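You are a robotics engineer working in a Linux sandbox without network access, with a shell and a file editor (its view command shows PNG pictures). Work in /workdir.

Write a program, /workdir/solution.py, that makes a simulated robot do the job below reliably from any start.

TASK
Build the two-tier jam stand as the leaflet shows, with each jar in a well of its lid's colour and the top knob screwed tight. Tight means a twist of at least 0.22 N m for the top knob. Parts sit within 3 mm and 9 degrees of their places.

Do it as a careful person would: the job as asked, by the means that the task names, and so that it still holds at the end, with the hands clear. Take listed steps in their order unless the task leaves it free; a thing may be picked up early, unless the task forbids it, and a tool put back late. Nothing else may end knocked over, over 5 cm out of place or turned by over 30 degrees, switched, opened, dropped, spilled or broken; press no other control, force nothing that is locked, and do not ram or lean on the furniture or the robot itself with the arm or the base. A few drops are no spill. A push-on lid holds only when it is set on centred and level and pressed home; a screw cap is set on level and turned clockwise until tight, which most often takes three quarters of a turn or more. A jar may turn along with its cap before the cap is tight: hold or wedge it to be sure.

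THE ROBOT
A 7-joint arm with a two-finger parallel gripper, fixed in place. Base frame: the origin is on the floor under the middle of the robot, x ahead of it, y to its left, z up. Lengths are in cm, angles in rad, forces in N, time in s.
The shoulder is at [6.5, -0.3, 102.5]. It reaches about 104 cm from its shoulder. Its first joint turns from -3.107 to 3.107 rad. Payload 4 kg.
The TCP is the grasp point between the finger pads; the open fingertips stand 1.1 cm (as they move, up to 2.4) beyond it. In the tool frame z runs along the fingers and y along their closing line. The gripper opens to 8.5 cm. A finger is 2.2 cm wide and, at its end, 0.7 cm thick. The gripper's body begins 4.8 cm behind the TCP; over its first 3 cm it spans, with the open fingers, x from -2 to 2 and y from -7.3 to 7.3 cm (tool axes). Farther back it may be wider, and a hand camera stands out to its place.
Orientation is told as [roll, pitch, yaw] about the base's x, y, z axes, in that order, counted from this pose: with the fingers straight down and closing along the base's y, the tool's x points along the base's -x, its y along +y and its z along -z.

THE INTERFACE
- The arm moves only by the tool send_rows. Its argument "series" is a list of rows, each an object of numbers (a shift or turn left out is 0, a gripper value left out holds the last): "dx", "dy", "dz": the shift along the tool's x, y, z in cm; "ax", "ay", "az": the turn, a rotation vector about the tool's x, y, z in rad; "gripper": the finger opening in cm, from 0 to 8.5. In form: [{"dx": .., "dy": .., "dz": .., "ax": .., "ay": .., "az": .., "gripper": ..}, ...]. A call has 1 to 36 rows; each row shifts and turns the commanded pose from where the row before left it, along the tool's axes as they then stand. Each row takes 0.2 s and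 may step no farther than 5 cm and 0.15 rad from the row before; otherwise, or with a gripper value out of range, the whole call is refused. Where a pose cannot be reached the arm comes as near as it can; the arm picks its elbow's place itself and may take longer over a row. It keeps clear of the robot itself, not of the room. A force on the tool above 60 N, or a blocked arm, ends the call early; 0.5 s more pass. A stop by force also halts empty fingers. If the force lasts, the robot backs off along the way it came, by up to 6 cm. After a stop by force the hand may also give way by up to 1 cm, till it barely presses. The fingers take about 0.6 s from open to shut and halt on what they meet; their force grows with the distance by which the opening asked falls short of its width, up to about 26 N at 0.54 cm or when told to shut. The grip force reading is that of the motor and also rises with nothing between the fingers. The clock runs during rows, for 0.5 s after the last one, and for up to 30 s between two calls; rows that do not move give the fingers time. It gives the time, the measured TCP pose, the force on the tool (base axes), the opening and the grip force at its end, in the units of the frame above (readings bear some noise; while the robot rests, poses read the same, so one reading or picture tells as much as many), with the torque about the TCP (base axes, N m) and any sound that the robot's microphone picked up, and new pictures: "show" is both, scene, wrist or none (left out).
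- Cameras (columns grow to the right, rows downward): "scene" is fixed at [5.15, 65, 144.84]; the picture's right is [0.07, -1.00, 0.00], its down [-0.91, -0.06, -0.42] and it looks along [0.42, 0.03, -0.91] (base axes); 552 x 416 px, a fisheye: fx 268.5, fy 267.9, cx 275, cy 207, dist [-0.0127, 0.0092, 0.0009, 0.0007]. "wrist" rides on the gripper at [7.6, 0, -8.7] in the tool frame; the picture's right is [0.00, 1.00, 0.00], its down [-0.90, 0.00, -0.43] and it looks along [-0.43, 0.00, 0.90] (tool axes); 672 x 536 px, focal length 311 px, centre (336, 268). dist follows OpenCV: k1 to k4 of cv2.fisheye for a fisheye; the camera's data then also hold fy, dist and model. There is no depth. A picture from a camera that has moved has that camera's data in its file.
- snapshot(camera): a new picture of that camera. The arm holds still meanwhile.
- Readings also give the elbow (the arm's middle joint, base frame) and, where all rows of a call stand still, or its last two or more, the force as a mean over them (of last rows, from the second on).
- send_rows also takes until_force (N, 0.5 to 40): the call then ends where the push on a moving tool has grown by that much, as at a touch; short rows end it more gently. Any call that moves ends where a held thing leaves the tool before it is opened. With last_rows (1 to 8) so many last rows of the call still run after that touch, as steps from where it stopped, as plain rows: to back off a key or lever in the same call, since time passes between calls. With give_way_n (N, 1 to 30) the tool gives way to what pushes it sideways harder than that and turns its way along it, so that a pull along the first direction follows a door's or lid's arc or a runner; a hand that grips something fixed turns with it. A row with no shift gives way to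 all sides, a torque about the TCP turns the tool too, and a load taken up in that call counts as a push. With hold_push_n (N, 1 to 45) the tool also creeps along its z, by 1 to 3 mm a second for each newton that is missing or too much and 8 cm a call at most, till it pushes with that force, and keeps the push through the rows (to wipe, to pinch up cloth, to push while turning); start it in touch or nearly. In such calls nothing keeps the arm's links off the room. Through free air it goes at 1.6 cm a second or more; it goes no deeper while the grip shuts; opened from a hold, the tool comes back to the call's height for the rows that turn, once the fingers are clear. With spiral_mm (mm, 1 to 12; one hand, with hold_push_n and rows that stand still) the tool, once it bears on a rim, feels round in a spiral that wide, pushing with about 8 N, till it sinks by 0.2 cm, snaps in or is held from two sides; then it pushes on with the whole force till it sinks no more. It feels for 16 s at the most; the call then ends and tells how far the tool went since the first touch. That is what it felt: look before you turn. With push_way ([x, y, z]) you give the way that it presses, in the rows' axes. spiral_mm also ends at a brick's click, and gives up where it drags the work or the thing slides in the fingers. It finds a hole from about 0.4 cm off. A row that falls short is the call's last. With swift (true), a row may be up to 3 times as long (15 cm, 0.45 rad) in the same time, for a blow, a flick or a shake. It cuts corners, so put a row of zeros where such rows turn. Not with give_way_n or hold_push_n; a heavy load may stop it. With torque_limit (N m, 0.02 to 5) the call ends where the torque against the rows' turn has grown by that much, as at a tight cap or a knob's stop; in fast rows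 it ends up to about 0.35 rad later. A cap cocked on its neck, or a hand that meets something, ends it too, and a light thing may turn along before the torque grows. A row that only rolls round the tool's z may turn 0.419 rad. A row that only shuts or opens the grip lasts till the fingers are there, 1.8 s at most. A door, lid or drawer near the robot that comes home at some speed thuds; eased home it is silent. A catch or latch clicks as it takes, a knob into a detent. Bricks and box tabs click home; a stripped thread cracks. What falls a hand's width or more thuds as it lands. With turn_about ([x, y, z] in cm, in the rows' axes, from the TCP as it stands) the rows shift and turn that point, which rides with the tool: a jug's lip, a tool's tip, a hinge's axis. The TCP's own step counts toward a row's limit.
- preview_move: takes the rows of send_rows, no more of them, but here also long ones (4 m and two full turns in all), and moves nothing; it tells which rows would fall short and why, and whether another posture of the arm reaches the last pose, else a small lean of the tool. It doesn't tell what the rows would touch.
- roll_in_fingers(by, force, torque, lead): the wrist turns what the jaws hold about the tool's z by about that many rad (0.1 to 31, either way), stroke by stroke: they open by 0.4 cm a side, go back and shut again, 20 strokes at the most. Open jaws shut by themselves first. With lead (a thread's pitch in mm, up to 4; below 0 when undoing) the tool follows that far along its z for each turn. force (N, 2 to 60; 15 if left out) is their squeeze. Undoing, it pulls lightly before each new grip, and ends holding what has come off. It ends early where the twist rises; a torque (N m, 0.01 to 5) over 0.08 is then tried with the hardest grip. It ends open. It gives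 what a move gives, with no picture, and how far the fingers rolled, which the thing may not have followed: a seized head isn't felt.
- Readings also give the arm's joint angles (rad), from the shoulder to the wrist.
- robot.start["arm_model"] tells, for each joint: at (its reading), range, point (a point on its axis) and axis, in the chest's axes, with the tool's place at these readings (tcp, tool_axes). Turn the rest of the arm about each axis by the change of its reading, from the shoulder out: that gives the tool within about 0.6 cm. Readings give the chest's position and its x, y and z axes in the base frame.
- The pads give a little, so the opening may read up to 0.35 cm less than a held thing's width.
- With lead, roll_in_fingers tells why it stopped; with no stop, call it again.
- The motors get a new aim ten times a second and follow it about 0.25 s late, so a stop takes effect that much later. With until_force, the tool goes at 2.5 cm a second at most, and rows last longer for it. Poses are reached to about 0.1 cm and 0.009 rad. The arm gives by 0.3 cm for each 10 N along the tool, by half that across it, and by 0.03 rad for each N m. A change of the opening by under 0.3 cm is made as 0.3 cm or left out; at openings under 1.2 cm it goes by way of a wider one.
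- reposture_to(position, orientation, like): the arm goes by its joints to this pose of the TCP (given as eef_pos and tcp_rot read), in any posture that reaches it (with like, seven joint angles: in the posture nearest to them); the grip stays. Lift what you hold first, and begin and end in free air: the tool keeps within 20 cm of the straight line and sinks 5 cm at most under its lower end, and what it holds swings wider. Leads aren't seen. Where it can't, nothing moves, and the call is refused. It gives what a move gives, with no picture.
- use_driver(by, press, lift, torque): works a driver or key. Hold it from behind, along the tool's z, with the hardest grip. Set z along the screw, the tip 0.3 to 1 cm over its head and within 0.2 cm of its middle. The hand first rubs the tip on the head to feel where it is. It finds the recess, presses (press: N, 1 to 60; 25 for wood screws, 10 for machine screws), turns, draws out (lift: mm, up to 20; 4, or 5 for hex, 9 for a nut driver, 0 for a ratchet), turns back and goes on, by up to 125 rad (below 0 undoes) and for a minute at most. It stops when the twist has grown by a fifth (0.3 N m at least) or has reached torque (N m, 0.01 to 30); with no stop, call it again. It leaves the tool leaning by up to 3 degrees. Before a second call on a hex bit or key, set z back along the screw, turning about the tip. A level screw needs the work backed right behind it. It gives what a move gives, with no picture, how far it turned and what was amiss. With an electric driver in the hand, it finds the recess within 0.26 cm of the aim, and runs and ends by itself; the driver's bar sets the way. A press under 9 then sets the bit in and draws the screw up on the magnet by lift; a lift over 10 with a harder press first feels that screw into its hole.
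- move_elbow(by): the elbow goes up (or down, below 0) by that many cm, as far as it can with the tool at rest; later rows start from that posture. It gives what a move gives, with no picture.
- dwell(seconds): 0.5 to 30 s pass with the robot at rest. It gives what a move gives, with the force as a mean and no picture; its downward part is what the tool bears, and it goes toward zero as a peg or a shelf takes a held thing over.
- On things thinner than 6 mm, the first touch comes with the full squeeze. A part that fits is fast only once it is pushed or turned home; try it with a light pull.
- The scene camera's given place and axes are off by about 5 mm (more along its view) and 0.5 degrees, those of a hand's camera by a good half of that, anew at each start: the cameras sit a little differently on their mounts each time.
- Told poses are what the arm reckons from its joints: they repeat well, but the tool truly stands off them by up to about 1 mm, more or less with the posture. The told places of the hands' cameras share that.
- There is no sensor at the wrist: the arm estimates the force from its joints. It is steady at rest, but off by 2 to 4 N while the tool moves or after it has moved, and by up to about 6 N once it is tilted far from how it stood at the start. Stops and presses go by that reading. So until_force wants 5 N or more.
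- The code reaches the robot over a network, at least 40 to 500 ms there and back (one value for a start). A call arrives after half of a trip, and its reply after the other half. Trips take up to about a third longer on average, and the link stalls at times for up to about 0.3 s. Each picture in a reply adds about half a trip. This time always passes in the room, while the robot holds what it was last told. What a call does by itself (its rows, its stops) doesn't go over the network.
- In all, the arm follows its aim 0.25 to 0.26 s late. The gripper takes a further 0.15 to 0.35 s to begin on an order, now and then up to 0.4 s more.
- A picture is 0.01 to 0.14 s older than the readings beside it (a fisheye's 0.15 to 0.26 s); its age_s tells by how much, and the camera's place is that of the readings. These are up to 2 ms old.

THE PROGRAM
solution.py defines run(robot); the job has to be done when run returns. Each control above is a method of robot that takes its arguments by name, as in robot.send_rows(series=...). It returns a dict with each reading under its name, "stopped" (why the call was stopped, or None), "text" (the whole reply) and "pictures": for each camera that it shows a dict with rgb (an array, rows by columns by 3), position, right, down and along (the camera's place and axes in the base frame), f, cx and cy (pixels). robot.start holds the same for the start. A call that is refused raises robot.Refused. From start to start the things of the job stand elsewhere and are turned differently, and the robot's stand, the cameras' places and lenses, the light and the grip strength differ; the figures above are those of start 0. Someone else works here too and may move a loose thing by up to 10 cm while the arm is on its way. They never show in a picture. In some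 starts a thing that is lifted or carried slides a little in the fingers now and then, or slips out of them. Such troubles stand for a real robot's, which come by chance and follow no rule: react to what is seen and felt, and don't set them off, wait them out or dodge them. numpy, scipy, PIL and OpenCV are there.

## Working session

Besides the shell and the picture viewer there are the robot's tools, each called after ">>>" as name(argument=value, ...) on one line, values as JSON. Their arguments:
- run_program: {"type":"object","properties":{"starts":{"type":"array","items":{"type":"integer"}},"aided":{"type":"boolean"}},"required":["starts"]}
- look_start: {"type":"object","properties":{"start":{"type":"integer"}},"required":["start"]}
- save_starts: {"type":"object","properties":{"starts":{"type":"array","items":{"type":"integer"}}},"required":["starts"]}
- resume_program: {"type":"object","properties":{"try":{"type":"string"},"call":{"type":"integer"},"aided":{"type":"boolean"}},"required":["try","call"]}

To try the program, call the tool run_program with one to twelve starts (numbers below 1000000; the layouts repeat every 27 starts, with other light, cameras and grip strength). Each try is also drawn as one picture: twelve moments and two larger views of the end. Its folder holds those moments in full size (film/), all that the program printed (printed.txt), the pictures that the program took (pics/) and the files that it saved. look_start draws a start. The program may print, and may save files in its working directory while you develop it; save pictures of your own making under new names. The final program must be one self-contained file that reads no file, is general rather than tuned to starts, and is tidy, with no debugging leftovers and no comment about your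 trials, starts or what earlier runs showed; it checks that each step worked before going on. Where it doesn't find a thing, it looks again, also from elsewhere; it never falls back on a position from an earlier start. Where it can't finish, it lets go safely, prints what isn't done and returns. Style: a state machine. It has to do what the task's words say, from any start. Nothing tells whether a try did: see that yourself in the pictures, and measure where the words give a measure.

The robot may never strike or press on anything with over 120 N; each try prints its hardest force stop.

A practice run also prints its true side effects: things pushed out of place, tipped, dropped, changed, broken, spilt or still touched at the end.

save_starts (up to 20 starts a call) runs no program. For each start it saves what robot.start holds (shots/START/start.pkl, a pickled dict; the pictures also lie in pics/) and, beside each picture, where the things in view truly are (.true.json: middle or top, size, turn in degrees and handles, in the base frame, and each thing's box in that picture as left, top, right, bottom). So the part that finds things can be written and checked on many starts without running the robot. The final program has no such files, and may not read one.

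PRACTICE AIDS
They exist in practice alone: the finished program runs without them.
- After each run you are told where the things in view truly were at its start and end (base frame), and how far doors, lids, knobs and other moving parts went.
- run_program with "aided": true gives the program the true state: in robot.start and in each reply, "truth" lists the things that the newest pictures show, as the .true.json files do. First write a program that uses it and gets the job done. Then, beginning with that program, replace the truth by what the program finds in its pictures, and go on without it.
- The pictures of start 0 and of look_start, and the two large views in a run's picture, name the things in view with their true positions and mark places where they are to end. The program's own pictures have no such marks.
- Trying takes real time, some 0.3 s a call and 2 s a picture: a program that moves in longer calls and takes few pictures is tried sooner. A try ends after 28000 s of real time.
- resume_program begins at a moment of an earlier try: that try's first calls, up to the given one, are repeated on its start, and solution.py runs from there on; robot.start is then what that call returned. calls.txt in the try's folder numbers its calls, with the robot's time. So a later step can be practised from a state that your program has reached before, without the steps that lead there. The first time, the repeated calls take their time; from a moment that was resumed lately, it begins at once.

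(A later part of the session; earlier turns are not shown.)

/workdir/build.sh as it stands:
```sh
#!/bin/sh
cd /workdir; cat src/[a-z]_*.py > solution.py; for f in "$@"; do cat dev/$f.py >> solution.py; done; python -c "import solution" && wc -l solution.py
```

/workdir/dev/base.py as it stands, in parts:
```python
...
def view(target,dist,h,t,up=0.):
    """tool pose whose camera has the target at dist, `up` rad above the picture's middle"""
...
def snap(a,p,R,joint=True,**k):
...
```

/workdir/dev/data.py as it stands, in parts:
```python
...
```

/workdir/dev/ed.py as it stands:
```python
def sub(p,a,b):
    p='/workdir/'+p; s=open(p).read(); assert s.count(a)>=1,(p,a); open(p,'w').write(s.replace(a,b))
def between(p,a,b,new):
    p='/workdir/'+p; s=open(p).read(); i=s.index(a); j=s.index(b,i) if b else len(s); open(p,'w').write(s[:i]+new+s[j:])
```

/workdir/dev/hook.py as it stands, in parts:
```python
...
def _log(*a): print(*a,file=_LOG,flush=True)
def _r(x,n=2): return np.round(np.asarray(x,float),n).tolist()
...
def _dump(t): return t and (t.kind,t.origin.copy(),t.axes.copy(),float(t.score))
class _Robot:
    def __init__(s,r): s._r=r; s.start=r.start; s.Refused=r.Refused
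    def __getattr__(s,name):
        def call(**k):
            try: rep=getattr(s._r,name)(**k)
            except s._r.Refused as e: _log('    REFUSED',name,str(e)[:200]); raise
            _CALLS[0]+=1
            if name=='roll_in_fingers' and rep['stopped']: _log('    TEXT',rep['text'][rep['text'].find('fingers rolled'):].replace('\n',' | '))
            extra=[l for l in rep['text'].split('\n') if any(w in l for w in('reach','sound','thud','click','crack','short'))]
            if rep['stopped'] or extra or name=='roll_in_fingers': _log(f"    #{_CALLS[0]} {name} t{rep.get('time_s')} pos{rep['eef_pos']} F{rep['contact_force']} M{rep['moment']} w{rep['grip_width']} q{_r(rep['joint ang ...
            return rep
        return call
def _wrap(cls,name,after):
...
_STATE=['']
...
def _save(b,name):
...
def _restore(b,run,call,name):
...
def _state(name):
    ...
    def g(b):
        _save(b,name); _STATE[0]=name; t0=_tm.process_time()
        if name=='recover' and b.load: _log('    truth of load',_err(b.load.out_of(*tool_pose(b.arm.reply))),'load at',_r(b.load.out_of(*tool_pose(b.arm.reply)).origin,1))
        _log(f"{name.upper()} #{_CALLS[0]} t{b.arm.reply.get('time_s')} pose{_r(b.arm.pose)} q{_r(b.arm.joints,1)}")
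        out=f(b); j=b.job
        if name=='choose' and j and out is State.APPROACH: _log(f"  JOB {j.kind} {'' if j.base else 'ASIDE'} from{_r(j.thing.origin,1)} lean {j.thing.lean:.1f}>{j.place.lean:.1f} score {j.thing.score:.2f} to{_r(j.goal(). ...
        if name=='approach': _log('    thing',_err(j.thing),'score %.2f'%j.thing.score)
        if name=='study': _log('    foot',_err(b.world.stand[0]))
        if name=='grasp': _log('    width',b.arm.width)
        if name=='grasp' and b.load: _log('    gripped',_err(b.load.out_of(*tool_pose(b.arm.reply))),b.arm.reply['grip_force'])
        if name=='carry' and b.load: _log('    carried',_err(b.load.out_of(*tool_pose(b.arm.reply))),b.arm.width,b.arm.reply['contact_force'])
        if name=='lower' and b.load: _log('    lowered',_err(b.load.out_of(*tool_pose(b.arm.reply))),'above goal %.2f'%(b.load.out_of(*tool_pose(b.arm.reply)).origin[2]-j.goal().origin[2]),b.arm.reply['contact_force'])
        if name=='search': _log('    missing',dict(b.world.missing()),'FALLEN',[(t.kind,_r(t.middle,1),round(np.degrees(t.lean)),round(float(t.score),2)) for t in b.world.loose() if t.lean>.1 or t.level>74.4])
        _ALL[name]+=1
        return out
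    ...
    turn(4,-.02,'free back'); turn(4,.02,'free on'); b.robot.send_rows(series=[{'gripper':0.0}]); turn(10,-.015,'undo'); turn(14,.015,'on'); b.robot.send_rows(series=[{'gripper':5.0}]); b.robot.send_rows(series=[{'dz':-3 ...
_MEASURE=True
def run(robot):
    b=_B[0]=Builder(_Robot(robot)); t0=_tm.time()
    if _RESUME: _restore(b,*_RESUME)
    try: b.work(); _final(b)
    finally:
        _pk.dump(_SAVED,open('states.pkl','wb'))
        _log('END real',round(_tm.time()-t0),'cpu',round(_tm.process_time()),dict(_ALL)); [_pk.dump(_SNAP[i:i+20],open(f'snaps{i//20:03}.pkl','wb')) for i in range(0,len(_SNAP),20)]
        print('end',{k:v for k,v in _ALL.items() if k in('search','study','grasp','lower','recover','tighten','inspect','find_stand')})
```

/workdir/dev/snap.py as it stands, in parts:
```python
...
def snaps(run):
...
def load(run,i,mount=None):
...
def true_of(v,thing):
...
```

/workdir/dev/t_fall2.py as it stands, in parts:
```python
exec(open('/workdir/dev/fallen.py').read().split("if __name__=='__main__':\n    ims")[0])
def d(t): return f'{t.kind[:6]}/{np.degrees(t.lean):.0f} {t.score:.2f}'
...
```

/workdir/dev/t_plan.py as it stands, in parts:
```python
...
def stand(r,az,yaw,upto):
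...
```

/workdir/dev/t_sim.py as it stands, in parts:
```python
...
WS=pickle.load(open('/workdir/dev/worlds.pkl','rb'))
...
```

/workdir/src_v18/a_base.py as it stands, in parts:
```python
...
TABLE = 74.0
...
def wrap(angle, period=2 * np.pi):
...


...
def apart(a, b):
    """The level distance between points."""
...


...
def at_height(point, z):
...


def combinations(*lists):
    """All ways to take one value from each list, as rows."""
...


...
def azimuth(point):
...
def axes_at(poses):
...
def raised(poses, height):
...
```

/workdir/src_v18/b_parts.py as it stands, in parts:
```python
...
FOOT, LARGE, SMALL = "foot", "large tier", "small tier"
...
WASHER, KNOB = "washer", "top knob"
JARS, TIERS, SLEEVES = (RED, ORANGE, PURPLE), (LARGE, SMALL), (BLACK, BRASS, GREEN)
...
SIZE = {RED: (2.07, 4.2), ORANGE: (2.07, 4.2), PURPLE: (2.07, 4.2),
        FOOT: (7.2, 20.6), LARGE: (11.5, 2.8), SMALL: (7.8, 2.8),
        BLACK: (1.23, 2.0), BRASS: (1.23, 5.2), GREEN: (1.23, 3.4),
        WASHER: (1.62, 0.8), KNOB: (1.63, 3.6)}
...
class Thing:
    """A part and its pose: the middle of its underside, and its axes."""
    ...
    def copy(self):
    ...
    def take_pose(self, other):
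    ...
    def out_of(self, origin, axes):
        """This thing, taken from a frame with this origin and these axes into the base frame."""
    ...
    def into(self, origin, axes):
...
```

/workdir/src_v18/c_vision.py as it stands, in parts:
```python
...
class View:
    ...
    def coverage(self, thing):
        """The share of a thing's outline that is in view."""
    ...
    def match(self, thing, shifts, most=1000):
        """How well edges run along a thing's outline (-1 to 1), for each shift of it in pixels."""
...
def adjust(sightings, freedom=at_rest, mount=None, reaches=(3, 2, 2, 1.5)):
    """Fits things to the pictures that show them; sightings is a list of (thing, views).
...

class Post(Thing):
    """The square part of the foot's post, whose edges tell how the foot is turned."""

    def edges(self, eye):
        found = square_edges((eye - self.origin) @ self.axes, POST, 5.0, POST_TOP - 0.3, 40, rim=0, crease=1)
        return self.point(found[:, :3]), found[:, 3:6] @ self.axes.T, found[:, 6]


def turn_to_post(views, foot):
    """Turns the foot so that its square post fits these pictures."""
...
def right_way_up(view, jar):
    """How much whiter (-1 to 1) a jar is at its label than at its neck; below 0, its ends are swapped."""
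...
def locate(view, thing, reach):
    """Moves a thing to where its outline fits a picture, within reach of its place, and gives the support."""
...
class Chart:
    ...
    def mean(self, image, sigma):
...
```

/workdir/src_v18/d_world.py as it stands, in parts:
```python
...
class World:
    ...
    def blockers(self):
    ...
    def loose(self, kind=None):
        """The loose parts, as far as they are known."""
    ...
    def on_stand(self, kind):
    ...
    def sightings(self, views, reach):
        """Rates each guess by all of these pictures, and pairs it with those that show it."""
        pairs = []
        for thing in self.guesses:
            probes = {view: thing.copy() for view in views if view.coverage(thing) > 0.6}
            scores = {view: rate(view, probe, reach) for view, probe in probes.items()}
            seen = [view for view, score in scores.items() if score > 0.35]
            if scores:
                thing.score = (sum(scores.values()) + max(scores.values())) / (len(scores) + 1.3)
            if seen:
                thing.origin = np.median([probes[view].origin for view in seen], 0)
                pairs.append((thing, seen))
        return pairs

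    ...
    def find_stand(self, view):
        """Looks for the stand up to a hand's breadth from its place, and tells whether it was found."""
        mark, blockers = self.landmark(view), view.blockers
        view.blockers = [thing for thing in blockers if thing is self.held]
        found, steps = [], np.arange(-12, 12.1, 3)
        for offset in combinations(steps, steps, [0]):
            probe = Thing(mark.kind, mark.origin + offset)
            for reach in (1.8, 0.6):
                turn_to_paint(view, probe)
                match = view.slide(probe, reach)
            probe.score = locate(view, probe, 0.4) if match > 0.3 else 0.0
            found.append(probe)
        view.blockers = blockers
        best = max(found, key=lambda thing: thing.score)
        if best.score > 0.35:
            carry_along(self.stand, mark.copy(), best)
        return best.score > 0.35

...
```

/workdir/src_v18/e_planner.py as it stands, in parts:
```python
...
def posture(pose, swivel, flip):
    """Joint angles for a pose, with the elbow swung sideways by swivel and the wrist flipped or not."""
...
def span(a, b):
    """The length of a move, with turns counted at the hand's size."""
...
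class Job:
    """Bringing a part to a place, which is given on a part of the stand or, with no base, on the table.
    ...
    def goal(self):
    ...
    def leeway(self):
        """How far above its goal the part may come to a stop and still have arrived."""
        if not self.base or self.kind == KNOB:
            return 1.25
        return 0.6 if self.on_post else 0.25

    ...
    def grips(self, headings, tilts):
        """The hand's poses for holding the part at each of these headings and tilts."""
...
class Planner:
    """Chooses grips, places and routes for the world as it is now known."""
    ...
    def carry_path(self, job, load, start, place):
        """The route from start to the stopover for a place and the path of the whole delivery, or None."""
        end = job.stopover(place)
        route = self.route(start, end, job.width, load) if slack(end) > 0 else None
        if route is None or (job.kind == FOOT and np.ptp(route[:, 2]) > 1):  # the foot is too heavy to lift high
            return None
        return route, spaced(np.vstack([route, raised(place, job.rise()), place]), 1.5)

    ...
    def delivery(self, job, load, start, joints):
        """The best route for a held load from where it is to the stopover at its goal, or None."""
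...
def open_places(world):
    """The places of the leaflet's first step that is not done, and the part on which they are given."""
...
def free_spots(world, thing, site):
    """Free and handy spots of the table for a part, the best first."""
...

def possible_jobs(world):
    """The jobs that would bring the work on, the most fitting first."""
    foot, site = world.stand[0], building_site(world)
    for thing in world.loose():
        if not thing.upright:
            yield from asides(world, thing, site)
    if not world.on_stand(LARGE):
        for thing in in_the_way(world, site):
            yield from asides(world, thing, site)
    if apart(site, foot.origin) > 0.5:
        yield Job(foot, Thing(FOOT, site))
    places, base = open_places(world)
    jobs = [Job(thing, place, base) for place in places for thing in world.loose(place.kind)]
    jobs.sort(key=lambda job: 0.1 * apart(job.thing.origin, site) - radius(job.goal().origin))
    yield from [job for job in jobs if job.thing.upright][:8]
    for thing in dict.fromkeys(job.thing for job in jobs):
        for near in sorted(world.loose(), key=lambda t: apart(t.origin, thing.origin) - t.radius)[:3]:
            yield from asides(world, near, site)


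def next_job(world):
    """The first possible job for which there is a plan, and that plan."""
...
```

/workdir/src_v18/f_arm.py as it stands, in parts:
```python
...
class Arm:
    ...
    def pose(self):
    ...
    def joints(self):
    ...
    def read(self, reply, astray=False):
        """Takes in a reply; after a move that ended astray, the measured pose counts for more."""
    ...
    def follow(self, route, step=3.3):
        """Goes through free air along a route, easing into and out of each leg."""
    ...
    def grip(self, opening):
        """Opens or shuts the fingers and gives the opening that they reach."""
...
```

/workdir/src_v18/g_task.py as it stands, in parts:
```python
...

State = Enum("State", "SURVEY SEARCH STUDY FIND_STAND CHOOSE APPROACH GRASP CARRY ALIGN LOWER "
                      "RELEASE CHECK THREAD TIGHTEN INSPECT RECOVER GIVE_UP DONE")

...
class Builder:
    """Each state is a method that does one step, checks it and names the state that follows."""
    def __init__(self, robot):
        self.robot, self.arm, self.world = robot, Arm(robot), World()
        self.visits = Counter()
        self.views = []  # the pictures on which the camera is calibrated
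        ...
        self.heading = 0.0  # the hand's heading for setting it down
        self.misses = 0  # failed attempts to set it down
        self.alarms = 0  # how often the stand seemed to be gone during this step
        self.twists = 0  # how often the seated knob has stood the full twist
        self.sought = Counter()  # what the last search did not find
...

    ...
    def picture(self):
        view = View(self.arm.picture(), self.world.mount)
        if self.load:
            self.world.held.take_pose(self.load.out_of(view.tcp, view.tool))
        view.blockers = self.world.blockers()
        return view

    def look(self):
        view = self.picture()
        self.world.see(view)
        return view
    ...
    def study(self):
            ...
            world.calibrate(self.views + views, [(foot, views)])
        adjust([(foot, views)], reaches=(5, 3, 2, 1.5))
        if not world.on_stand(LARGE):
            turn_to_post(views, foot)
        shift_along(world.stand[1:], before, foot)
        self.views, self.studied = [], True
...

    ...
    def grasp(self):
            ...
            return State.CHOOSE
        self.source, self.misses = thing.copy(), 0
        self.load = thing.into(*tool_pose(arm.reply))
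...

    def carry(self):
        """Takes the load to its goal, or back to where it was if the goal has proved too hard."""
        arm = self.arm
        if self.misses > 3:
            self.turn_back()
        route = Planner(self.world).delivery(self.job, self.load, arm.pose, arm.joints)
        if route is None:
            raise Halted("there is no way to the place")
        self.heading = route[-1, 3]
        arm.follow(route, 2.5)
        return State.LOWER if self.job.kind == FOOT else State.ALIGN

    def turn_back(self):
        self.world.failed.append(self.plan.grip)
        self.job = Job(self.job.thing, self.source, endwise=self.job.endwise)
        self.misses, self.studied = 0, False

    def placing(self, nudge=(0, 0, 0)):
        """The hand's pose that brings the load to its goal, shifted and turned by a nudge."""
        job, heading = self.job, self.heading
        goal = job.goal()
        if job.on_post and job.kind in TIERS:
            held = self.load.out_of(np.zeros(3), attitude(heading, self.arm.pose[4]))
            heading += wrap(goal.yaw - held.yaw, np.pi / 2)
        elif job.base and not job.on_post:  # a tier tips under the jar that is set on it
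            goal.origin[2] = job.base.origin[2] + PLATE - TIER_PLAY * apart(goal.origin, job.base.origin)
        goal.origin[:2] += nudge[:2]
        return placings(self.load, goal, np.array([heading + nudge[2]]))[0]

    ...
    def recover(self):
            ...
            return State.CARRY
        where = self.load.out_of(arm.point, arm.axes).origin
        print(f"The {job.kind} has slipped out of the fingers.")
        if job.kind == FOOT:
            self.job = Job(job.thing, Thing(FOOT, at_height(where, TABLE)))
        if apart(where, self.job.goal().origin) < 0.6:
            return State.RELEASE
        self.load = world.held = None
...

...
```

```bash
cd /workdir && python3 - <<'EOF'
exec(open('/workdir/dev/ed.py').read())
G='src/g_task.py'; P='src/e_planner.py'; W='src/d_world.py'; V='src/c_vision.py'
sub(P,'''        if not self.base or self.kind == KNOB:
            return 1.25
''','''        if self.kind == FOOT:  # its weight makes it sink in the fingers
            return 4.0
        if not self.base or self.kind == KNOB:
            return 1.25
''')
sub(P,'''        if route is None or (job.kind == FOOT and np.ptp(route[:, 2]) > 1):  # the foot is too heavy to lift high
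            return None
''','''        ceiling = max(start[2], end[2]) + 0.5 if job.kind == FOOT else np.inf  # the foot is too heavy to lift high
        if route is None or route[:, 2].max() > ceiling:
            return None
''')
sub(P,'''def possible_jobs(world):''','''def refuges(world, source):
    """Places for a held part that cannot go to its goal: where it was taken, and then free spots."""
    yield source
    for spot in free_spots(world, source, world.stand[0].origin):
        yield Thing(source.kind, source.origin + spot - at_height(source.middle, source.level), source.axes)


def possible_jobs(world):''')
sub(G,'''        self.misses = 0  # failed attempts to set it down
''','''        self.misses = 0  # failed attempts to set it down
        self.retreats = 0  # how many goals were given up for it
''')
sub(G,"self.source, self.misses = thing.copy(), 0","self.source, self.misses, self.retreats = thing.copy(), 0, 0")
between(G,"    def carry(self):","    def placing(",'''    def carry(self):
        """Takes the load to its goal, unless that has proved too hard."""
        arm = self.arm
        route = Planner(self.world).delivery(self.job, self.load, arm.pose, arm.joints)
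        if route is None or self.misses > 3:
            return State.TURN_BACK
        self.heading = route[-1, 3]
        arm.follow(route, 2.5)
        return State.LOWER if self.job.kind == FOOT else State.ALIGN

    def turn_back(self):
        """Gives the load a new goal on the table; the foot is set down where it is."""
        world, job = self.world, self.job
        places = [self.below()] if job.kind == FOOT else islice(refuges(world, self.source), self.retreats, None)
        for place in places:
            world.failed.append(self.plan.grip)
            self.job = Job(job.thing, place, endwise=job.endwise)
            self.misses, self.retreats, self.studied = 0, self.retreats + 1, False
            return State.CARRY
        return State.GIVE_UP

    def below(self):
        """The load as it would stand on the table right under the hand."""
        held = self.load.out_of(self.arm.point, self.arm.axes)
        return Thing(held.kind, at_height(held.origin, TABLE))

''')
sub(G,'''                self.turn_back()
                return State.CARRY
''','''                return State.TURN_BACK
''')
sub(G,'''State = Enum("State", "SURVEY SEARCH STUDY FIND_STAND CHOOSE APPROACH GRASP CARRY ALIGN LOWER "
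''','''State = Enum("State", "SURVEY SEARCH STUDY FIND_STAND CHOOSE APPROACH GRASP CARRY TURN_BACK ALIGN LOWER "
''')
sub(G,'''        where = self.load.out_of(arm.point, arm.axes).origin
        print(f"The {job.kind} has slipped out of the fingers.")
        if job.kind == FOOT:
            self.job = Job(job.thing, Thing(FOOT, at_height(where, TABLE)))
        if apart(where, self.job.goal().origin) < 0.6:
''','''        print(f"The {job.kind} has slipped out of the fingers.")
        if job.kind == FOOT:
            self.job = Job(job.thing, self.below())
        if apart(self.below().origin, self.job.goal().origin) < 0.6:
''')
sub(G,'''        if self.load:
            self.turn_back()
            route = Planner(world).delivery(self.job, self.load, arm.pose, arm.joints)
            if route is not None:
                arm.follow(route, 2.5)
            arm.feel_down''','''        if self.load:
            for place in refuges(world, self.source) if self.job.kind != FOOT else ():
                job = Job(self.job.thing, place, endwise=self.job.endwise)
                route = Planner(world).delivery(job, self.load, arm.pose, arm.joints)
                if route is not None:
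                    arm.follow(route, 2.5)
                    break
            arm.feel_down''')
sub(G,'''        adjust([(foot, views)], reaches=(5, 3, 2, 1.5))
        if not world.on_stand(LARGE):
            turn_to_post(views, foot)
''','''        if not world.on_stand(LARGE):
            shift_to_match(views, foot)
        adjust([(foot, views)], reaches=(5, 3, 2, 1.5))
        if not world.on_stand(LARGE):
            turn_to_post(views, foot)
''')
sub(V,'''class Post(Thing):''','''def shift_to_match(views, thing):
    """Shifts a thing on its level, by a finger's breadth at most, to where it best matches all these pictures."""
    def support(origin):
        thing.origin = origin
        return sum(view.match(thing, combinations((-1, 0, 1), (-1, 0, 1))).max() for view in views)

    steps = np.linspace(-1, 1, 15)
    thing.origin = max(thing.origin + combinations(steps, steps, [0]), key=support)


class Post(Thing):''')
sub(W,"probe.score = locate(view, probe, 0.4) if match > 0.3 else 0.0","probe.score = locate(view, probe, 0.4) if match > 0.3 and view.coverage(probe) > 0.55 else 0.0")
sub(W,'''                thing.origin = np.median([probes[view].origin for view in seen], 0)
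''','''                thing.origin = np.median([probes[view].origin for view in seen], 0)
                thing.poise = sum(right_way_up(view, probes[view]) for view in seen if thing.kind in JARS)
''')
EOF
cat > dev/t_st.py <<'EOF'
exec(open('/workdir/dev/snap.py').read().split("if __name__")[0])
for run in ['026_start12','026_start11','026_start8','025_start3','025_start4','026_start7']:
    S=snaps(run); idx=[i for i,d in enumerate(S) if d['state']=='study']
    for k in range(len(idx)):
        if k+2<len(idx) and idx[k+2]==idx[k]+2 and (k+3==len(idx) or idx[k+3]!=idx[k]+3):
            w,_=load(run,min(idx[k]+3,len(S)-1)); m=w.mount; w,v=load(run,idx[k],m); V=[load(run,i,m)[1] for i in idx[k:k+3]]
            foot=w.stand[0]
            for v in V: v.blockers=w.blockers()
            t=true_of(V[1],foot); out=[]
            for d in ((0,0,0),(.5,.3,0),(-.4,.5,0)):
                o=foot.origin.copy(); foot.origin=o+d; t0=time.time()
                shift_to_match(V,foot); adjust([(foot,V)],reaches=(5,3,2,1.5)); turn_to_post(V,foot)
                out.append((np.round(foot.origin[:2]-t['centre'][:2],2).tolist(),round(np.degrees(wrap(foot.yaw-np.radians(t['yaw']),np.pi/2)),1),[round(v.support(foot),2) for v in V])); foot.origin=o
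            print(run,idx[k],out,round(time.time()-t0,1))
    # poise after survey
    idx=[i for i,d in enumerate(S) if d['state']=='survey']; w,_=load(run,idx[-1]+5); V=[load(run,i,w.mount)[1] for i in idx]
    w.sightings(V,.4); print('   poise',[round(t.poise,1) for t in w.loose() if t.kind in JARS])
EOF
python3 dev/t_st.py
```

```text
026_start12 10 [([0.01, -0.07], np.float64(3.0), [0.73, 0.69, 0.77]), ([0.01, -0.06], np.float64(3.0), [0.73, 0.69, 0.77]), ([0.01, -0.07], np.float64(3.0), [0.73, 0.69, 0.77])] 0.4
026_start12 24 [([0.01, -0.04], np.float64(3.5), [0.66, 0.71, 0.71]), ([0.01, -0.04], np.float64(3.5), [0.66, 0.71, 0.71]), ([0.01, -0.04], np.float64(3.5), [0.66, 0.71, 0.71])] 0.4
   poise [3.3, 3.4, 1.9, 2.4, 2.5, 2.6, 2.5, 1.0, 1.6, 0.6, 1.8, 0.8]
026_start11 9 [([0.08, 0.04], np.float64(-2.0), [0.77, 0.71, 0.74]), ([0.07, 0.04], np.float64(-2.0), [0.77, 0.71, 0.74]), ([0.07, 0.04], np.float64(-2.0), [0.77, 0.71, 0.74])] 0.5
026_start11 33 [([0.08, 0.0], np.float64(-2.5), [0.69, 0.72, 0.66]), ([0.07, 0.0], np.float64(-2.5), [0.7, 0.72, 0.66]), ([0.08, 0.0], np.float64(-2.5), [0.69, 0.72, 0.66])] 0.4
   poise [4.6, 3.7, 2.0, 2.3, 2.1, 2.4, 2.6, 3.3, 1.3, 3.0, 2.0, 2.3]
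026_start8 10 [([0.06, 0.02], np.float64(3.0), [0.72, 0.68, 0.71]), ([0.06, 0.03], np.float64(3.0), [0.72, 0.69, 0.71]), ([0.06, 0.03], np.float64(3.0), [0.72, 0.68, 0.71])] 0.4
026_start8 24 [([0.07, -0.05], np.float64(-0.5), [0.7, 0.64, 0.69]), ([0.07, -0.06], np.float64(-0.5), [0.7, 0.64, 0.69]), ([0.07, -0.06], np.float64(-0.5), [0.7, 0.64, 0.69])] 0.5
   poise [2.7, 2.2, 2.1, 2.0, 2.7, 1.8, 1.0, 2.5, 3.0, 1.6, 2.6, 0.9]
025_start3 9 [([0.08, -0.09], np.float64(0.0), [0.73, 0.75, 0.66]), ([0.08, -0.09], np.float64(0.0), [0.73, 0.75, 0.66]), ([0.08, -0.09], np.float64(0.0), [0.73, 0.75, 0.66])] 0.5
025_start3 19 [([0.1, -0.06], np.float64(-2.5), [0.68, 0.71, 0.59]), ([0.11, -0.06], np.float64(-2.5), [0.68, 0.71, 0.59]), ([0.1, -0.06], np.float64(-2.5), [0.68, 0.71, 0.59])] 0.5
   poise [2.2, 1.0, 1.8, 2.5, 2.2, 2.5, 1.2, 3.3, 2.9, 1.2, 2.4, 2.0]
025_start4 9 [([0.0, 0.01], np.float64(-0.5), [0.76, 0.67, 0.71]), ([-0.0, 0.01], np.float64(-0.5), [0.77, 0.67, 0.7]), ([0.0, 0.01], np.float64(-0.5), [0.76, 0.67, 0.7])] 0.5
025_start4 19 [([-0.01, -0.04], np.float64(-3.0), [0.69, 0.67, 0.66]), ([-0.0, -0.03], np.float64(-3.0), [0.69, 0.67, 0.66]), ([-0.0, -0.03], np.float64(-3.0), [0.69, 0.67, 0.66])] 0.5
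   poise [3.8, 2.7, 2.7, 2.0, 2.0, 2.6, 2.4, 2.9, 2.5, 2.0, 2.4, 1.4]
026_start7 9 [([-0.02, -0.15], np.float64(1.5), [0.77, 0.7, 0.74]), ([-0.02, -0.15], np.float64(1.5), [0.77, 0.7, 0.74]), ([-0.02, -0.15], np.float64(3.0), [0.78, 0.69, 0.73])] 0.5
   poise [3.4, 3.8, 1.7, 2.5, 1.9, 2.4, 1.6, 2.5, 2.2, 1.8, 2.9, 1.7]
```

```bash
cd /workdir && python3 - <<'EOF'
exec(open('/workdir/dev/ed.py').read())
G='src/g_task.py'
between(G,"    def turn_back(self):","    def below(",'''    def turn_back(self):
        """Gives the load a new goal on the table; the foot is set down where it is."""
        world, job = self.world, self.job
        place = self.below() if job.kind == FOOT else next(islice(refuges(world, self.source), self.retreats, None), None)
        if place is None:
            return State.GIVE_UP
        world.failed.append(self.plan.grip)
        self.job, self.heading = Job(job.thing, place, endwise=job.endwise), self.arm.pose[3]
        self.misses, self.retreats, self.studied = 0, self.retreats + 1, False
        return State.LOWER if job.kind == FOOT else State.CARRY

''')
EOF
cp dev/exp.py dev/exp_fall.py
cat > dev/exp.py <<'EOF'

def run(robot):
    b=_B[0]=Builder(_Robot(robot)); _restore(b,'026_start10',518,'tighten'); arm,w=b.arm,b.world
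    knob=w.on_stand(KNOB); b.job=Job(knob,knob,w.stand[0]); pose=b.job.grips([azimuth(knob.origin)+1.6],[0.0])[0]
    arm.grip(5.0); arm.follow([pose]); R={}
    def turn(n,a,tag,pics=0):
        r=R[tag]=[]
        for i in range(n):
            rep=robot.send_rows(series=[{'az':a},{},{},{},{}],**({'show':'wrist'} if pics and i%pics==0 else {}))
            r.append((rep['tcp_rot'][2],rep['moment'][2],rep['grip_width'],rep['grip_force'],np.asarray(rep['pictures']['wrist']['rgb'])[260:420,256:416] if rep['pictures'] else None))
        arm.read(rep,True)
    try:
        turn(80,.04,'free'); arm.follow([pose]); arm.grip(0); turn(80,.04,'on',2); turn(40,-.04,'undo',2); arm.grip(5.0); arm.follow([pose-[0,0,0,3.2,0]]); turn(40,-.04,'freeback')
    finally: _pk.dump(R,open('R.pkl','wb'))
EOF
./build.sh hook exp
```

```text
2466 solution.py
```

>>> resume_program(try="026_start10", call=518, aided=true)

```text
start 10: the program ran to its end; ended at 1932 s after 248 calls; force stops 0; side effects: none; picture: runs/027_start10/film.png
truly, at the start (base frame, cm): jam stand foot middle [22.0, 42.9, 84.3], turned 63.0 degrees; large tier middle [17.6, 73.4, 75.4], turned 45.0 degrees; small tier middle [54.2, 45.4, 75.4], turned -40.0 degrees; strawberry jam jar middle [37.5, 39.3, 76.1], turned -131.0 degrees; marmalade jar middle [69.5, 42.4, 76.1], turned 88.0 degrees; strawberry jam jar middle [37.8, 30.7, 76.1], turned 53.0 degrees; marmalade jar middle [42.4, 25.1, 76.1], turned -43.0 degrees; strawberry jam jar middle [28.7, 59.0, 76.1], turned 60.0 degrees; marmalade jar middle [51.5, 22.0, 76.1], turned -37.0 degrees; strawberry jam jar middle [63.8, 24.2, 76.1], turned -110.0 degrees; marmalade jar middle [34.7, 23.8, 76.1], turned -35.0 degrees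; grape jelly jar middle [7.9, 50.1, 76.1], turned 55.0 degrees; grape jelly jar middle [53.2, 8.8, 76.1], turned -27.0 degrees; grape jelly jar middle [31.1, 32.8, 76.1], turned -52.0 degrees; grape jelly jar middle [44.9, 14.2, 76.1], turned 163.0 degrees; short black sleeve middle [-1.6, 52.4, 75.0], turned -31.0 degrees
truly, at the end (base frame, cm): large tier middle [22.1, 42.9, 79.4], turned 64.0 degrees; small tier middle [22.1, 42.9, 87.4], turned 63.0 degrees; strawberry jam jar middle [25.8, 50.7, 80.8], turned -84.0 degrees; marmalade jar middle [24.9, 34.7, 80.8], turned 86.0 degrees; strawberry jam jar middle [29.9, 39.1, 80.8], turned 84.0 degrees; marmalade jar middle [30.3, 45.8, 80.8], turned -15.0 degrees; strawberry jam jar middle [14.2, 46.7, 80.8], turned 56.0 degrees; marmalade jar middle [13.8, 40.1, 80.8], turned 5.0 degrees; marmalade jar middle [19.3, 51.2, 80.8], turned -13.0 degrees; grape jelly jar middle [24.3, 47.4, 88.8], turned 5.0 degrees; grape jelly jar middle [22.6, 38.6, 89.4], turned 123.0 degrees; grape jelly jar middle [19.1, 46.0, 89.4], turned 4.0 degrees; grape jelly jar middle [26.6, 40.7, 88.8], turned -126.0 degrees; green sleeve middle [22.1, 42.9, 90.5], turned -160.0 degrees; thick washer middle [22.1, 43.0, 92.6], turned -40.0 degrees; top knob middle [22.1, 42.9, 94.8], turned -11.0 degrees
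```

```bash
cd /workdir && python3 - <<'EOF'
import pickle,numpy as np,cv2
R=pickle.load(open('runs/027_start10/R.pkl','rb'))
for k,r in R.items():
    m=np.array([x[1] for x in r]); w=np.array([x[2] for x in r])
    print(k,'Mz by 5:',np.round(m.reshape(-1,5).mean(1),2).tolist(),'sd',round(np.diff(m).std()/1.41,3)); print('   w',w.tolist() if k in('on','undo') else '')
print([x[1] for x in R['on']])
ims=[cv2.putText(cv2.resize(x[4][30:140,22:132,::-1].copy(),None,fx=1.5,fy=1.5),f'{k}{i}',(2,12),0,.45,(0,255,255)) for k in('on','undo') for i,x in enumerate(R[k]) if x[4] is not None]
cv2.imwrite('pics/a.png',np.vstack([np.hstack(ims[i:i+10]) for i in range(0,60,10)]))
EOF
```

```text
free Mz by 5: [-0.04, -0.13, -0.12, -0.09, -0.09, -0.05, -0.12, -0.1, 0.0, -0.06, -0.14, -0.15, -0.12, -0.15, -0.16, -0.1] sd 0.03
   w 
on Mz by 5: [-0.16, -0.11, -0.14, -0.08, 0.01, 0.19, 0.07, 0.23, 0.01, 0.09, 0.07, 0.13, 0.21, 0.06, 0.21, -0.01] sd 0.075
   w [3.35, 3.35, 3.35, 3.35, 3.35, 3.35, 3.35, 3.35, 3.35, 3.35, 3.35, 3.35, 3.35, 3.35, 3.35, 3.35, 3.35, 3.35, 3.35, 3.35, 3.35, 3.35, 3.35, 3.35, 3.35, 3.35, 3.35, 3.35, 3.35, 3.39, 3.39, 3.39, 3.35, 3.35, 3.35, 3.31, 3.31, 3.35, 3.35, 3.35, 3.35, 3.39, 3.39, 3.39, 3.35, 3.35, 3.35, 3.31, 3.31, 3.35, 3.35, 3.35, 3.39, 3.39, 3.35, 3.35, 3.35, 3.31, 3.31, 3.35, 3.35, 3.35, 3.39, 3.39, 3.39, 3.35, 3.35, 3.35, 3.31, 3.31, 3.35, 3.35, 3.39, 3.39, 3.39, 3.39, 3.35, 3.35, 3.31, 3.31]
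undo Mz by 5: [-0.41, -0.24, -0.32, -0.37, -0.34, -0.3, -0.28, -0.15] sd 0.055
   w [3.31, 3.35, 3.35, 3.35, 3.39, 3.39, 3.39, 3.35, 3.35, 3.35, 3.31, 3.31, 3.35, 3.35, 3.35, 3.35, 3.35, 3.35, 3.35, 3.35, 3.35, 3.35, 3.35, 3.35, 3.35, 3.35, 3.35, 3.35, 3.35, 3.35, 3.35, 3.35, 3.35, 3.35, 3.35, 3.35, 3.35, 3.35, 3.35, 3.31]
freeback Mz by 5: [-0.15, -0.15, -0.28, -0.3, -0.19, -0.24, -0.28, -0.17] sd 0.027
   w 
[-0.2, -0.23, -0.17, -0.11, -0.1, -0.09, -0.07, -0.16, -0.15, -0.1, -0.07, -0.09, -0.16, -0.17, -0.21, -0.08, -0.13, -0.06, -0.13, -0.01, -0.08, 0.1, 0.0, 0.05, 0.0, 0.19, 0.19, 0.12, 0.24, 0.2, 0.16, 0.04, 0.16, 0.06, -0.07, 0.15, 0.23, 0.15, 0.33, 0.27, 0.22, -0.02, -0.05, 0.06, -0.14, -0.04, -0.04, 0.15, 0.15, 0.23, 0.14, 0.13, 0.07, 0.0, -0.01, 0.1, 0.0, 0.22, 0.15, 0.17, 0.44, 0.33, 0.08, 0.07, 0.12, 0.04, -0.05, 0.05, 0.19, 0.07, 0.26, 0.25, 0.18, 0.22, 0.12, 0.03, -0.06, -0.1, 0.01, 0.09]
```

View /workdir/pics/a.png

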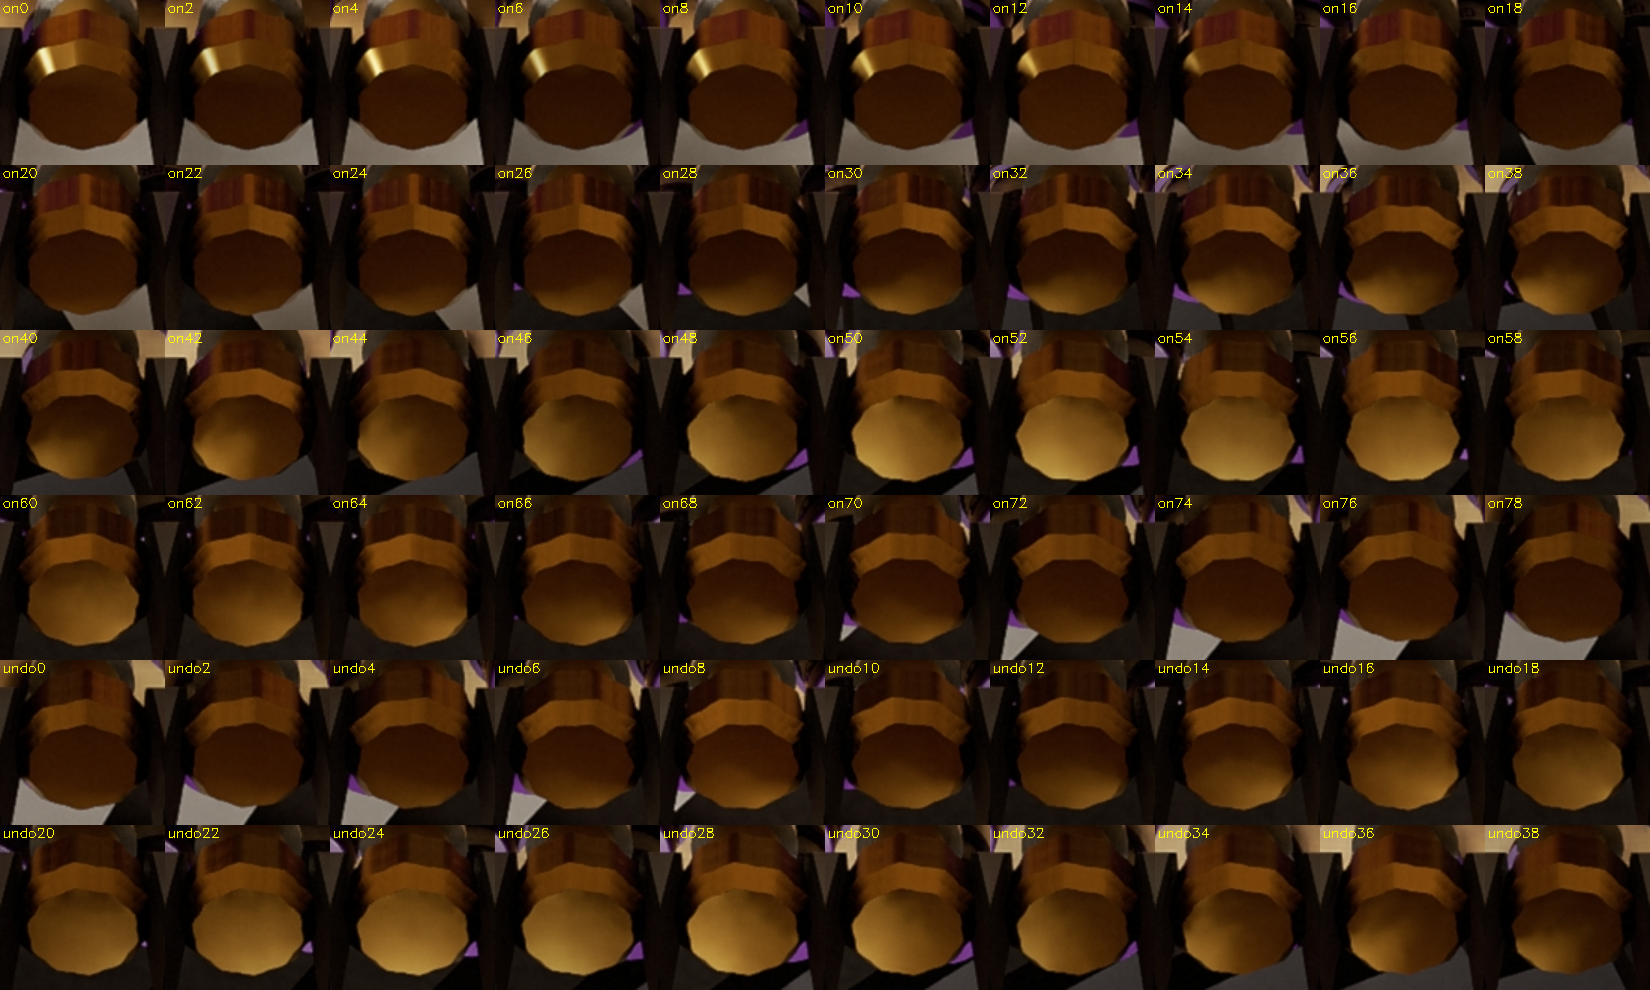

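```bash
cd /workdir && cat dev/t_sim.py; grep -h "left the tool" -A3 keep/*/log.txt runs/02[0-3]*/log.txt | grep "truth of\|left the" | sed 's/F\[.*stopped/stopped/' | cut -c1-150
```

```text
exec(open('/workdir/dev/data.py').read())
WS=pickle.load(open('/workdir/dev/worlds.pkl','rb'))
def world(s):
    d=WS[s]; w=World(); w.area=d['area']; w.leaflet=Leaflet.__new__(Leaflet); w.leaflet.__dict__=d['leaflet']
    w.guesses=[Thing(*t) for t in d['things'] if w.leaflet.distance(t[1])>1]
    for t in true_things(s):
        if Counter(x.kind for x in w.guesses)[t.kind]<COUNT[t.kind] and all(apart(x.origin,t.origin)>2 for x in w.guesses): t.score=.8; w.guesses.append(t)
    f=w.loose(FOOT)[0]; w.guesses.remove(f); w.stand=[f]; f.axes=[t for t in true_things(s) if t.kind==FOOT][0].axes
    return w
for s in (map(int,sys.argv[1:]) if sys.argv[1:] else WS):
    w=world(s); out=[]; T0=time.time()
    print(s,'foot r',round(float(radius(w.stand[0].origin))),'missing',dict(w.wanted()-Counter(t.kind for t in w.loose())))
    import os; rng=np.random.default_rng(s)
    for t in w.loose():
        if t.radius<5 and t.kind!=WASHER and rng.random()<float(os.environ.get('FALL',0)): t.take_pose(resting(t.kind,t.origin,np.pi if t.kind not in SLEEVES and rng.random()<.25 else np.pi/2,rng.random()*6.28))
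    for n in range(50):
        if not open_places(w)[0]: break
        t0=time.time(); job,plan=next_job(w)
        if not job: out.append('STUCK '+open_places(w)[0][0].kind+str([(round(float(radius(t.origin))),round(float(apart(t.origin,w.stand[0].origin)))) for t in w.loose(open_places(w)[0][0].kind)])); break
        out.append(f"{'' if job.base else '*'}{job.kind[:3]}{'' if job.thing.upright else '[%.0f>%.0f%s]'%(job.thing.lean/1.57,job.place.lean/1.57,'e'*job.endwise)}(r{radius(job.thing.origin):.0f} h{plan.grip[3]-azimuth(plan.grip):.1f} t{plan.grip[4]:.2f} {time.time()-t0:.0f}s)")
        g=job.goal()
        if not job.base and g.radius>5: g.axes=job.thing.axes
        job.thing.take_pose(g); w.handled[job.thing]+=1
        if job.base: w.guesses.remove(job.thing); w.stand.append(job.thing)
    print('  ',' '.join(o for o in out if o[0] in '*S' or 'FALL' not in os.environ),round(time.time()-T0),flush=True)
    #103 send_rows t266.4 pos[45.65, 46.95, 97.36] stopped in row 4: the held thing left the tool; the commanded pose is now the measured one [] 
    #149 send_rows t437.8 pos[37.32, 17.07, 84.63] stopped in row 8: the held thing left the tool; the commanded pose is now the measured one [] 
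    #81 send_rows t226.0 pos[24.99, 48.12, 82.09] stopped in row 7: the held thing left the tool; the commanded pose is now the measured one [] 
    truth of load err[0.83, -6.78, 4.86] tilt 76/0.3 load at [24.0, 48.5, 79.5]
    #263 send_rows t673.4 pos[79.17, 18.26, 81.97] stopped in row 6: the held thing left the tool; the commanded pose is now the measured one [] 
    truth of load err[-0.22, 0.3, 4.04] tilt 0/0.2 load at [79.6, 18.5, 78.0]
    #317 send_rows t822.5 pos[81.26, 15.58, 87.08] stopped in row 7: the held thing left the tool; the commanded pose is now the measured one [] 
    truth of load err[-0.16, 0.05, 9.03] tilt 0/0.1 dyaw 0.1 load at [81.7, 16.0, 83.0]
    #509 send_rows t1167.4 pos[28.16, 63.98, 77.65] stopped in row 17: the held thing left the tool; the commanded pose is now the measured one [] 
    truth of load n/a load at [28.3, 64.3, 75.0]
    #58 send_rows t181.4 pos[28.15, 57.71, 84.31] stopped in row 11: the held thing left the tool; the commanded pose is now the measured one [] 
    truth of load err[1.94, -3.23, 7.09] tilt 0/0.2 dyaw 1.1 load at [29.0, 58.4, 81.1]
    #143 send_rows t426.6 pos[59.87, 32.63, 86.77] stopped in row 17: the held thing left the tool; the commanded pose is now the measured one [] 
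    truth of load err[-1.55, 4.42, 9.0] tilt 0/0.9 load at [59.9, 32.7, 83.0]
```

```bash
cd /workdir && nproc && cat > dev/t_over.py <<'EOF'
exec(open('/workdir/dev/t_sim.py').read().split("for s in (map")[0])
from multiprocessing import Pool
def rows(route,step=2.5):
    legs=[]
    for a,b in zip(route,route[1:]):
        if span(a,b)>.02:
            sh=(1-np.cos(np.linspace(0,np.pi,int(1.6*span(a,b)/step)+3)))/2; legs.extend(a+np.outer(sh[1:],b-a))
    return np.array(legs)
def one(s):
    w=world(s); out=[]
    for n in range(50):
        if not open_places(w)[0]: break
        job,plan=next_job(w)
        if not job: print('STUCK',s); break
        load=job.thing.into(plan.grip[:3],axes_at(plan.grip)); t0=time.process_time()
        r=Planner(w,job.thing).delivery(job,load,raised(plan.grip,job.lift),posture(raised(plan.grip,job.lift),0,int(plan.joints[5]<0))); t0=time.process_time()-t0
        P=rows(r); M=P[:,:3]+axes_at(P)@load.origin; R=job.thing.radius
        L=[t for t in w.loose() if t is not job.thing]
        ol=np.array([any(apart(m,t.origin)<R+t.radius-.5 for t in L) for m in M]); os_=np.array([any(apart(m,t.origin)<R+t.radius-.5 for t in w.stand if t is not job.thing) for m in M])
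        out.append((job.kind,bool(job.base),len(P),ol,os_,M[:,2]-TABLE,t0))
        g=job.goal()
        if not job.base and g.radius>5: g.axes=job.thing.axes
        job.thing.take_pose(g); w.handled[job.thing]+=1
        if job.base: w.guesses.remove(job.thing); w.stand.append(job.thing)
    return out
if __name__=='__main__':
    O=sum(Pool(4).map(one,list(WS)),[])
    for k in SIZE:
        X=[o for o in O if o[0]==k and o[1]]
        if X: print(f"{k:13} n{len(X)} rows {np.mean([o[2] for o in X]):.0f} all: over loose {np.mean([o[3].mean() for o in X]):.2f} stand {np.mean([o[4].mean() for o in X]):.2f} h {np.mean([o[5].mean() for o in X]):.1f} | early: loose {np.mean([o[3][3:17].mean() for o in X]):.2f} stand {np.mean([o[4][3:17].mean() for o in X]):.2f} h {np.mean([o[5][3:17].mean() for o in X]):.1f} cpu {np.max([o[6] for o in X]):.1f}")
    print('asides',sum(not o[1] for o in O))
EOF
time python3 dev/t_over.py
```

```text
2
STUCK 21
STUCK 19
STUCK 12
red jar       n48 rows 37 all: over loose 0.05 stand 0.34 h 7.8 | early: loose 0.05 stand 0.09 h 6.8 cpu 0.8
orange jar    n48 rows 39 all: over loose 0.09 stand 0.36 h 8.2 | early: loose 0.14 stand 0.06 h 7.5 cpu 1.2
purple jar    n48 rows 41 all: over loose 0.00 stand 0.31 h 11.3 | early: loose 0.00 stand 0.01 h 7.0 cpu 0.8
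large tier    n12 rows 42 all: over loose 0.43 stand 0.21 h 11.9 | early: loose 0.16 stand 0.03 h 8.5 cpu 0.4
small tier    n12 rows 44 all: over loose 0.31 stand 0.44 h 13.8 | early: loose 0.04 stand 0.04 h 9.3 cpu 0.5
black sleeve  n12 rows 36 all: over loose 0.04 stand 0.47 h 9.9 | early: loose 0.08 stand 0.12 h 7.1 cpu 1.4
brass sleeve  n12 rows 37 all: over loose 0.02 stand 0.34 h 12.0 | early: loose 0.03 stand 0.05 h 8.4 cpu 1.4
green sleeve  n11 rows 36 all: over loose 0.00 stand 0.25 h 12.4 | early: loose 0.00 stand 0.03 h 5.7 cpu 1.6
washer        n11 rows 44 all: over loose 0.01 stand 0.16 h 10.9 | early: loose 0.03 stand 0.00 h 4.3 cpu 1.8
top knob      n9 rows 33 all: over loose 0.00 stand 0.32 h 13.4 | early: loose 0.00 stand 0.06 h 8.1 cpu 0.4
asides 29
real	2m0.339s
user	3m47.615s
sys	0m2.497s
```

```bash
cd /workdir && python3 dev/t_sim.py 21 19 12 | sed 's/\(.\{200\}\).*\(.\{150\}\)/\1 ... \2/'
```

```text
21 foot r 62 missing {'green sleeve': 1}
   *ora(r46 h0.3 t0.00 0s) *foo(r62 h0.6 t0.93 1s) bla(r73 h0.3 t0.93 1s) lar(r67 h-0.7 t0.93 1s) ora(r56 h0.0 t0.15 0s) red(r66 h-0.5 t0.30 2s) red(r40 h0.5 t0.00 0s) ora(r74 h0.0 t0.45 1s) ora(r41 h ... 8 t0.60 0s) sma(r73 h0.3 t0.60 0s) pur(r44 h0.3 t0.30 0s) pur(r48 h0.0 t0.00 0s) pur(r56 h-0.3 t0.30 0s) pur(r56 h0.0 t0.30 0s) STUCK green sleeve[] 9
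19 foot r 54 missing {'top knob': 1}
   *gre(r58 h0.0 t0.15 1s) *red(r53 h0.0 t0.30 0s) *red(r68 h-0.3 t0.30 2s) bla(r35 h-1.3 t0.93 1s) lar(r60 h-0.6 t0.93 1s) red(r54 h0.0 t0.00 0s) ora(r40 h-0.3 t0.00 0s) ora(r60 h0.0 t0.00 0s) red(r5 ... h0.3 t0.15 0s) pur(r69 h0.0 t0.30 3s) pur(r49 h0.5 t0.30 0s) pur(r55 h0.0 t0.15 0s) gre(r56 h-0.3 t0.60 0s) was(r55 h0.0 t0.30 0s) STUCK top knob[] 15
12 foot r 65 missing {'top knob': 1}
   *red(r56 h-0.0 t0.30 0s) *bra(r49 h0.0 t0.30 0s) *foo(r65 h-0.6 t0.93 1s) bla(r78 h0.8 t0.93 1s) lar(r79 h-0.9 t0.93 1s) ora(r47 h0.3 t0.15 0s) red(r62 h0.3 t0.00 0s) red(r60 h0.0 t0.00 0s) ora(r36 ... 15 0s) pur(r32 h0.0 t0.00 3s) pur(r45 h0.3 t0.30 0s) pur(r40 h-0.0 t0.15 0s) gre(r70 h0.0 t0.45 1s) was(r79 h0.0 t0.45 1s) STUCK top knob[(72, 15)] 13
```

```bash
cd /workdir && python3 - <<'EOF'
exec(open('/workdir/dev/ed.py').read())
H='dev/hook.py'
sub(H,"_MEASURE=True","_MEASURE=False")
sub(H,'''        def call(**k):
''','''        def call(**k):
            b=_B[0]
            if _ARMED[0] and name=='send_rows':
                _ARMED[0]=False; n=int(_RNG[0].integers(5,21)); kind=b.job.kind
                if n<len(k['series']) and _RNG[0].random()<_DROP*(0 if kind==FOOT or _DROPS[kind]>(kind in JARS) or not b.job.base else .25 if kind in JARS else .65):
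                    _DROPS[kind]+=1; S=k['series'][:n]; S[n-3]['gripper']=b.arm.width+1.0
                    s._r.send_rows(series=S); rep=dict(s._r.send_rows(series=[{'gripper':0.0}])); _CALLS[0]+=2
                    rep['stopped']=f'INJECTED row {n}: the held thing left the tool'; _log('    #%d'%_CALLS[0],rep['stopped']); return rep
''')
sub(H,"class _Robot:","_ARMED=[False]; _DROP=0; _DROPS=Counter(); _RNG=[None]\nclass _Robot:")
sub(H,"_save(b,name); _STATE[0]=name;","_save(b,name); _STATE[0]=name; _ARMED[0]=name=='carry';")
sub(H,"    if _RESUME: _restore","    _RNG[0]=np.random.default_rng(int(abs(sum(robot.start['eef_pos']))*100)+_SEED)\n    if _RESUME: _restore")
sub(H,"_MEASURE=False","_MEASURE=False; _SEED=0")
open('/workdir/dev/drop.py','w').write("_DROP=1\n")
EOF
./build.sh hook drop
```

```text
2462 solution.py
```

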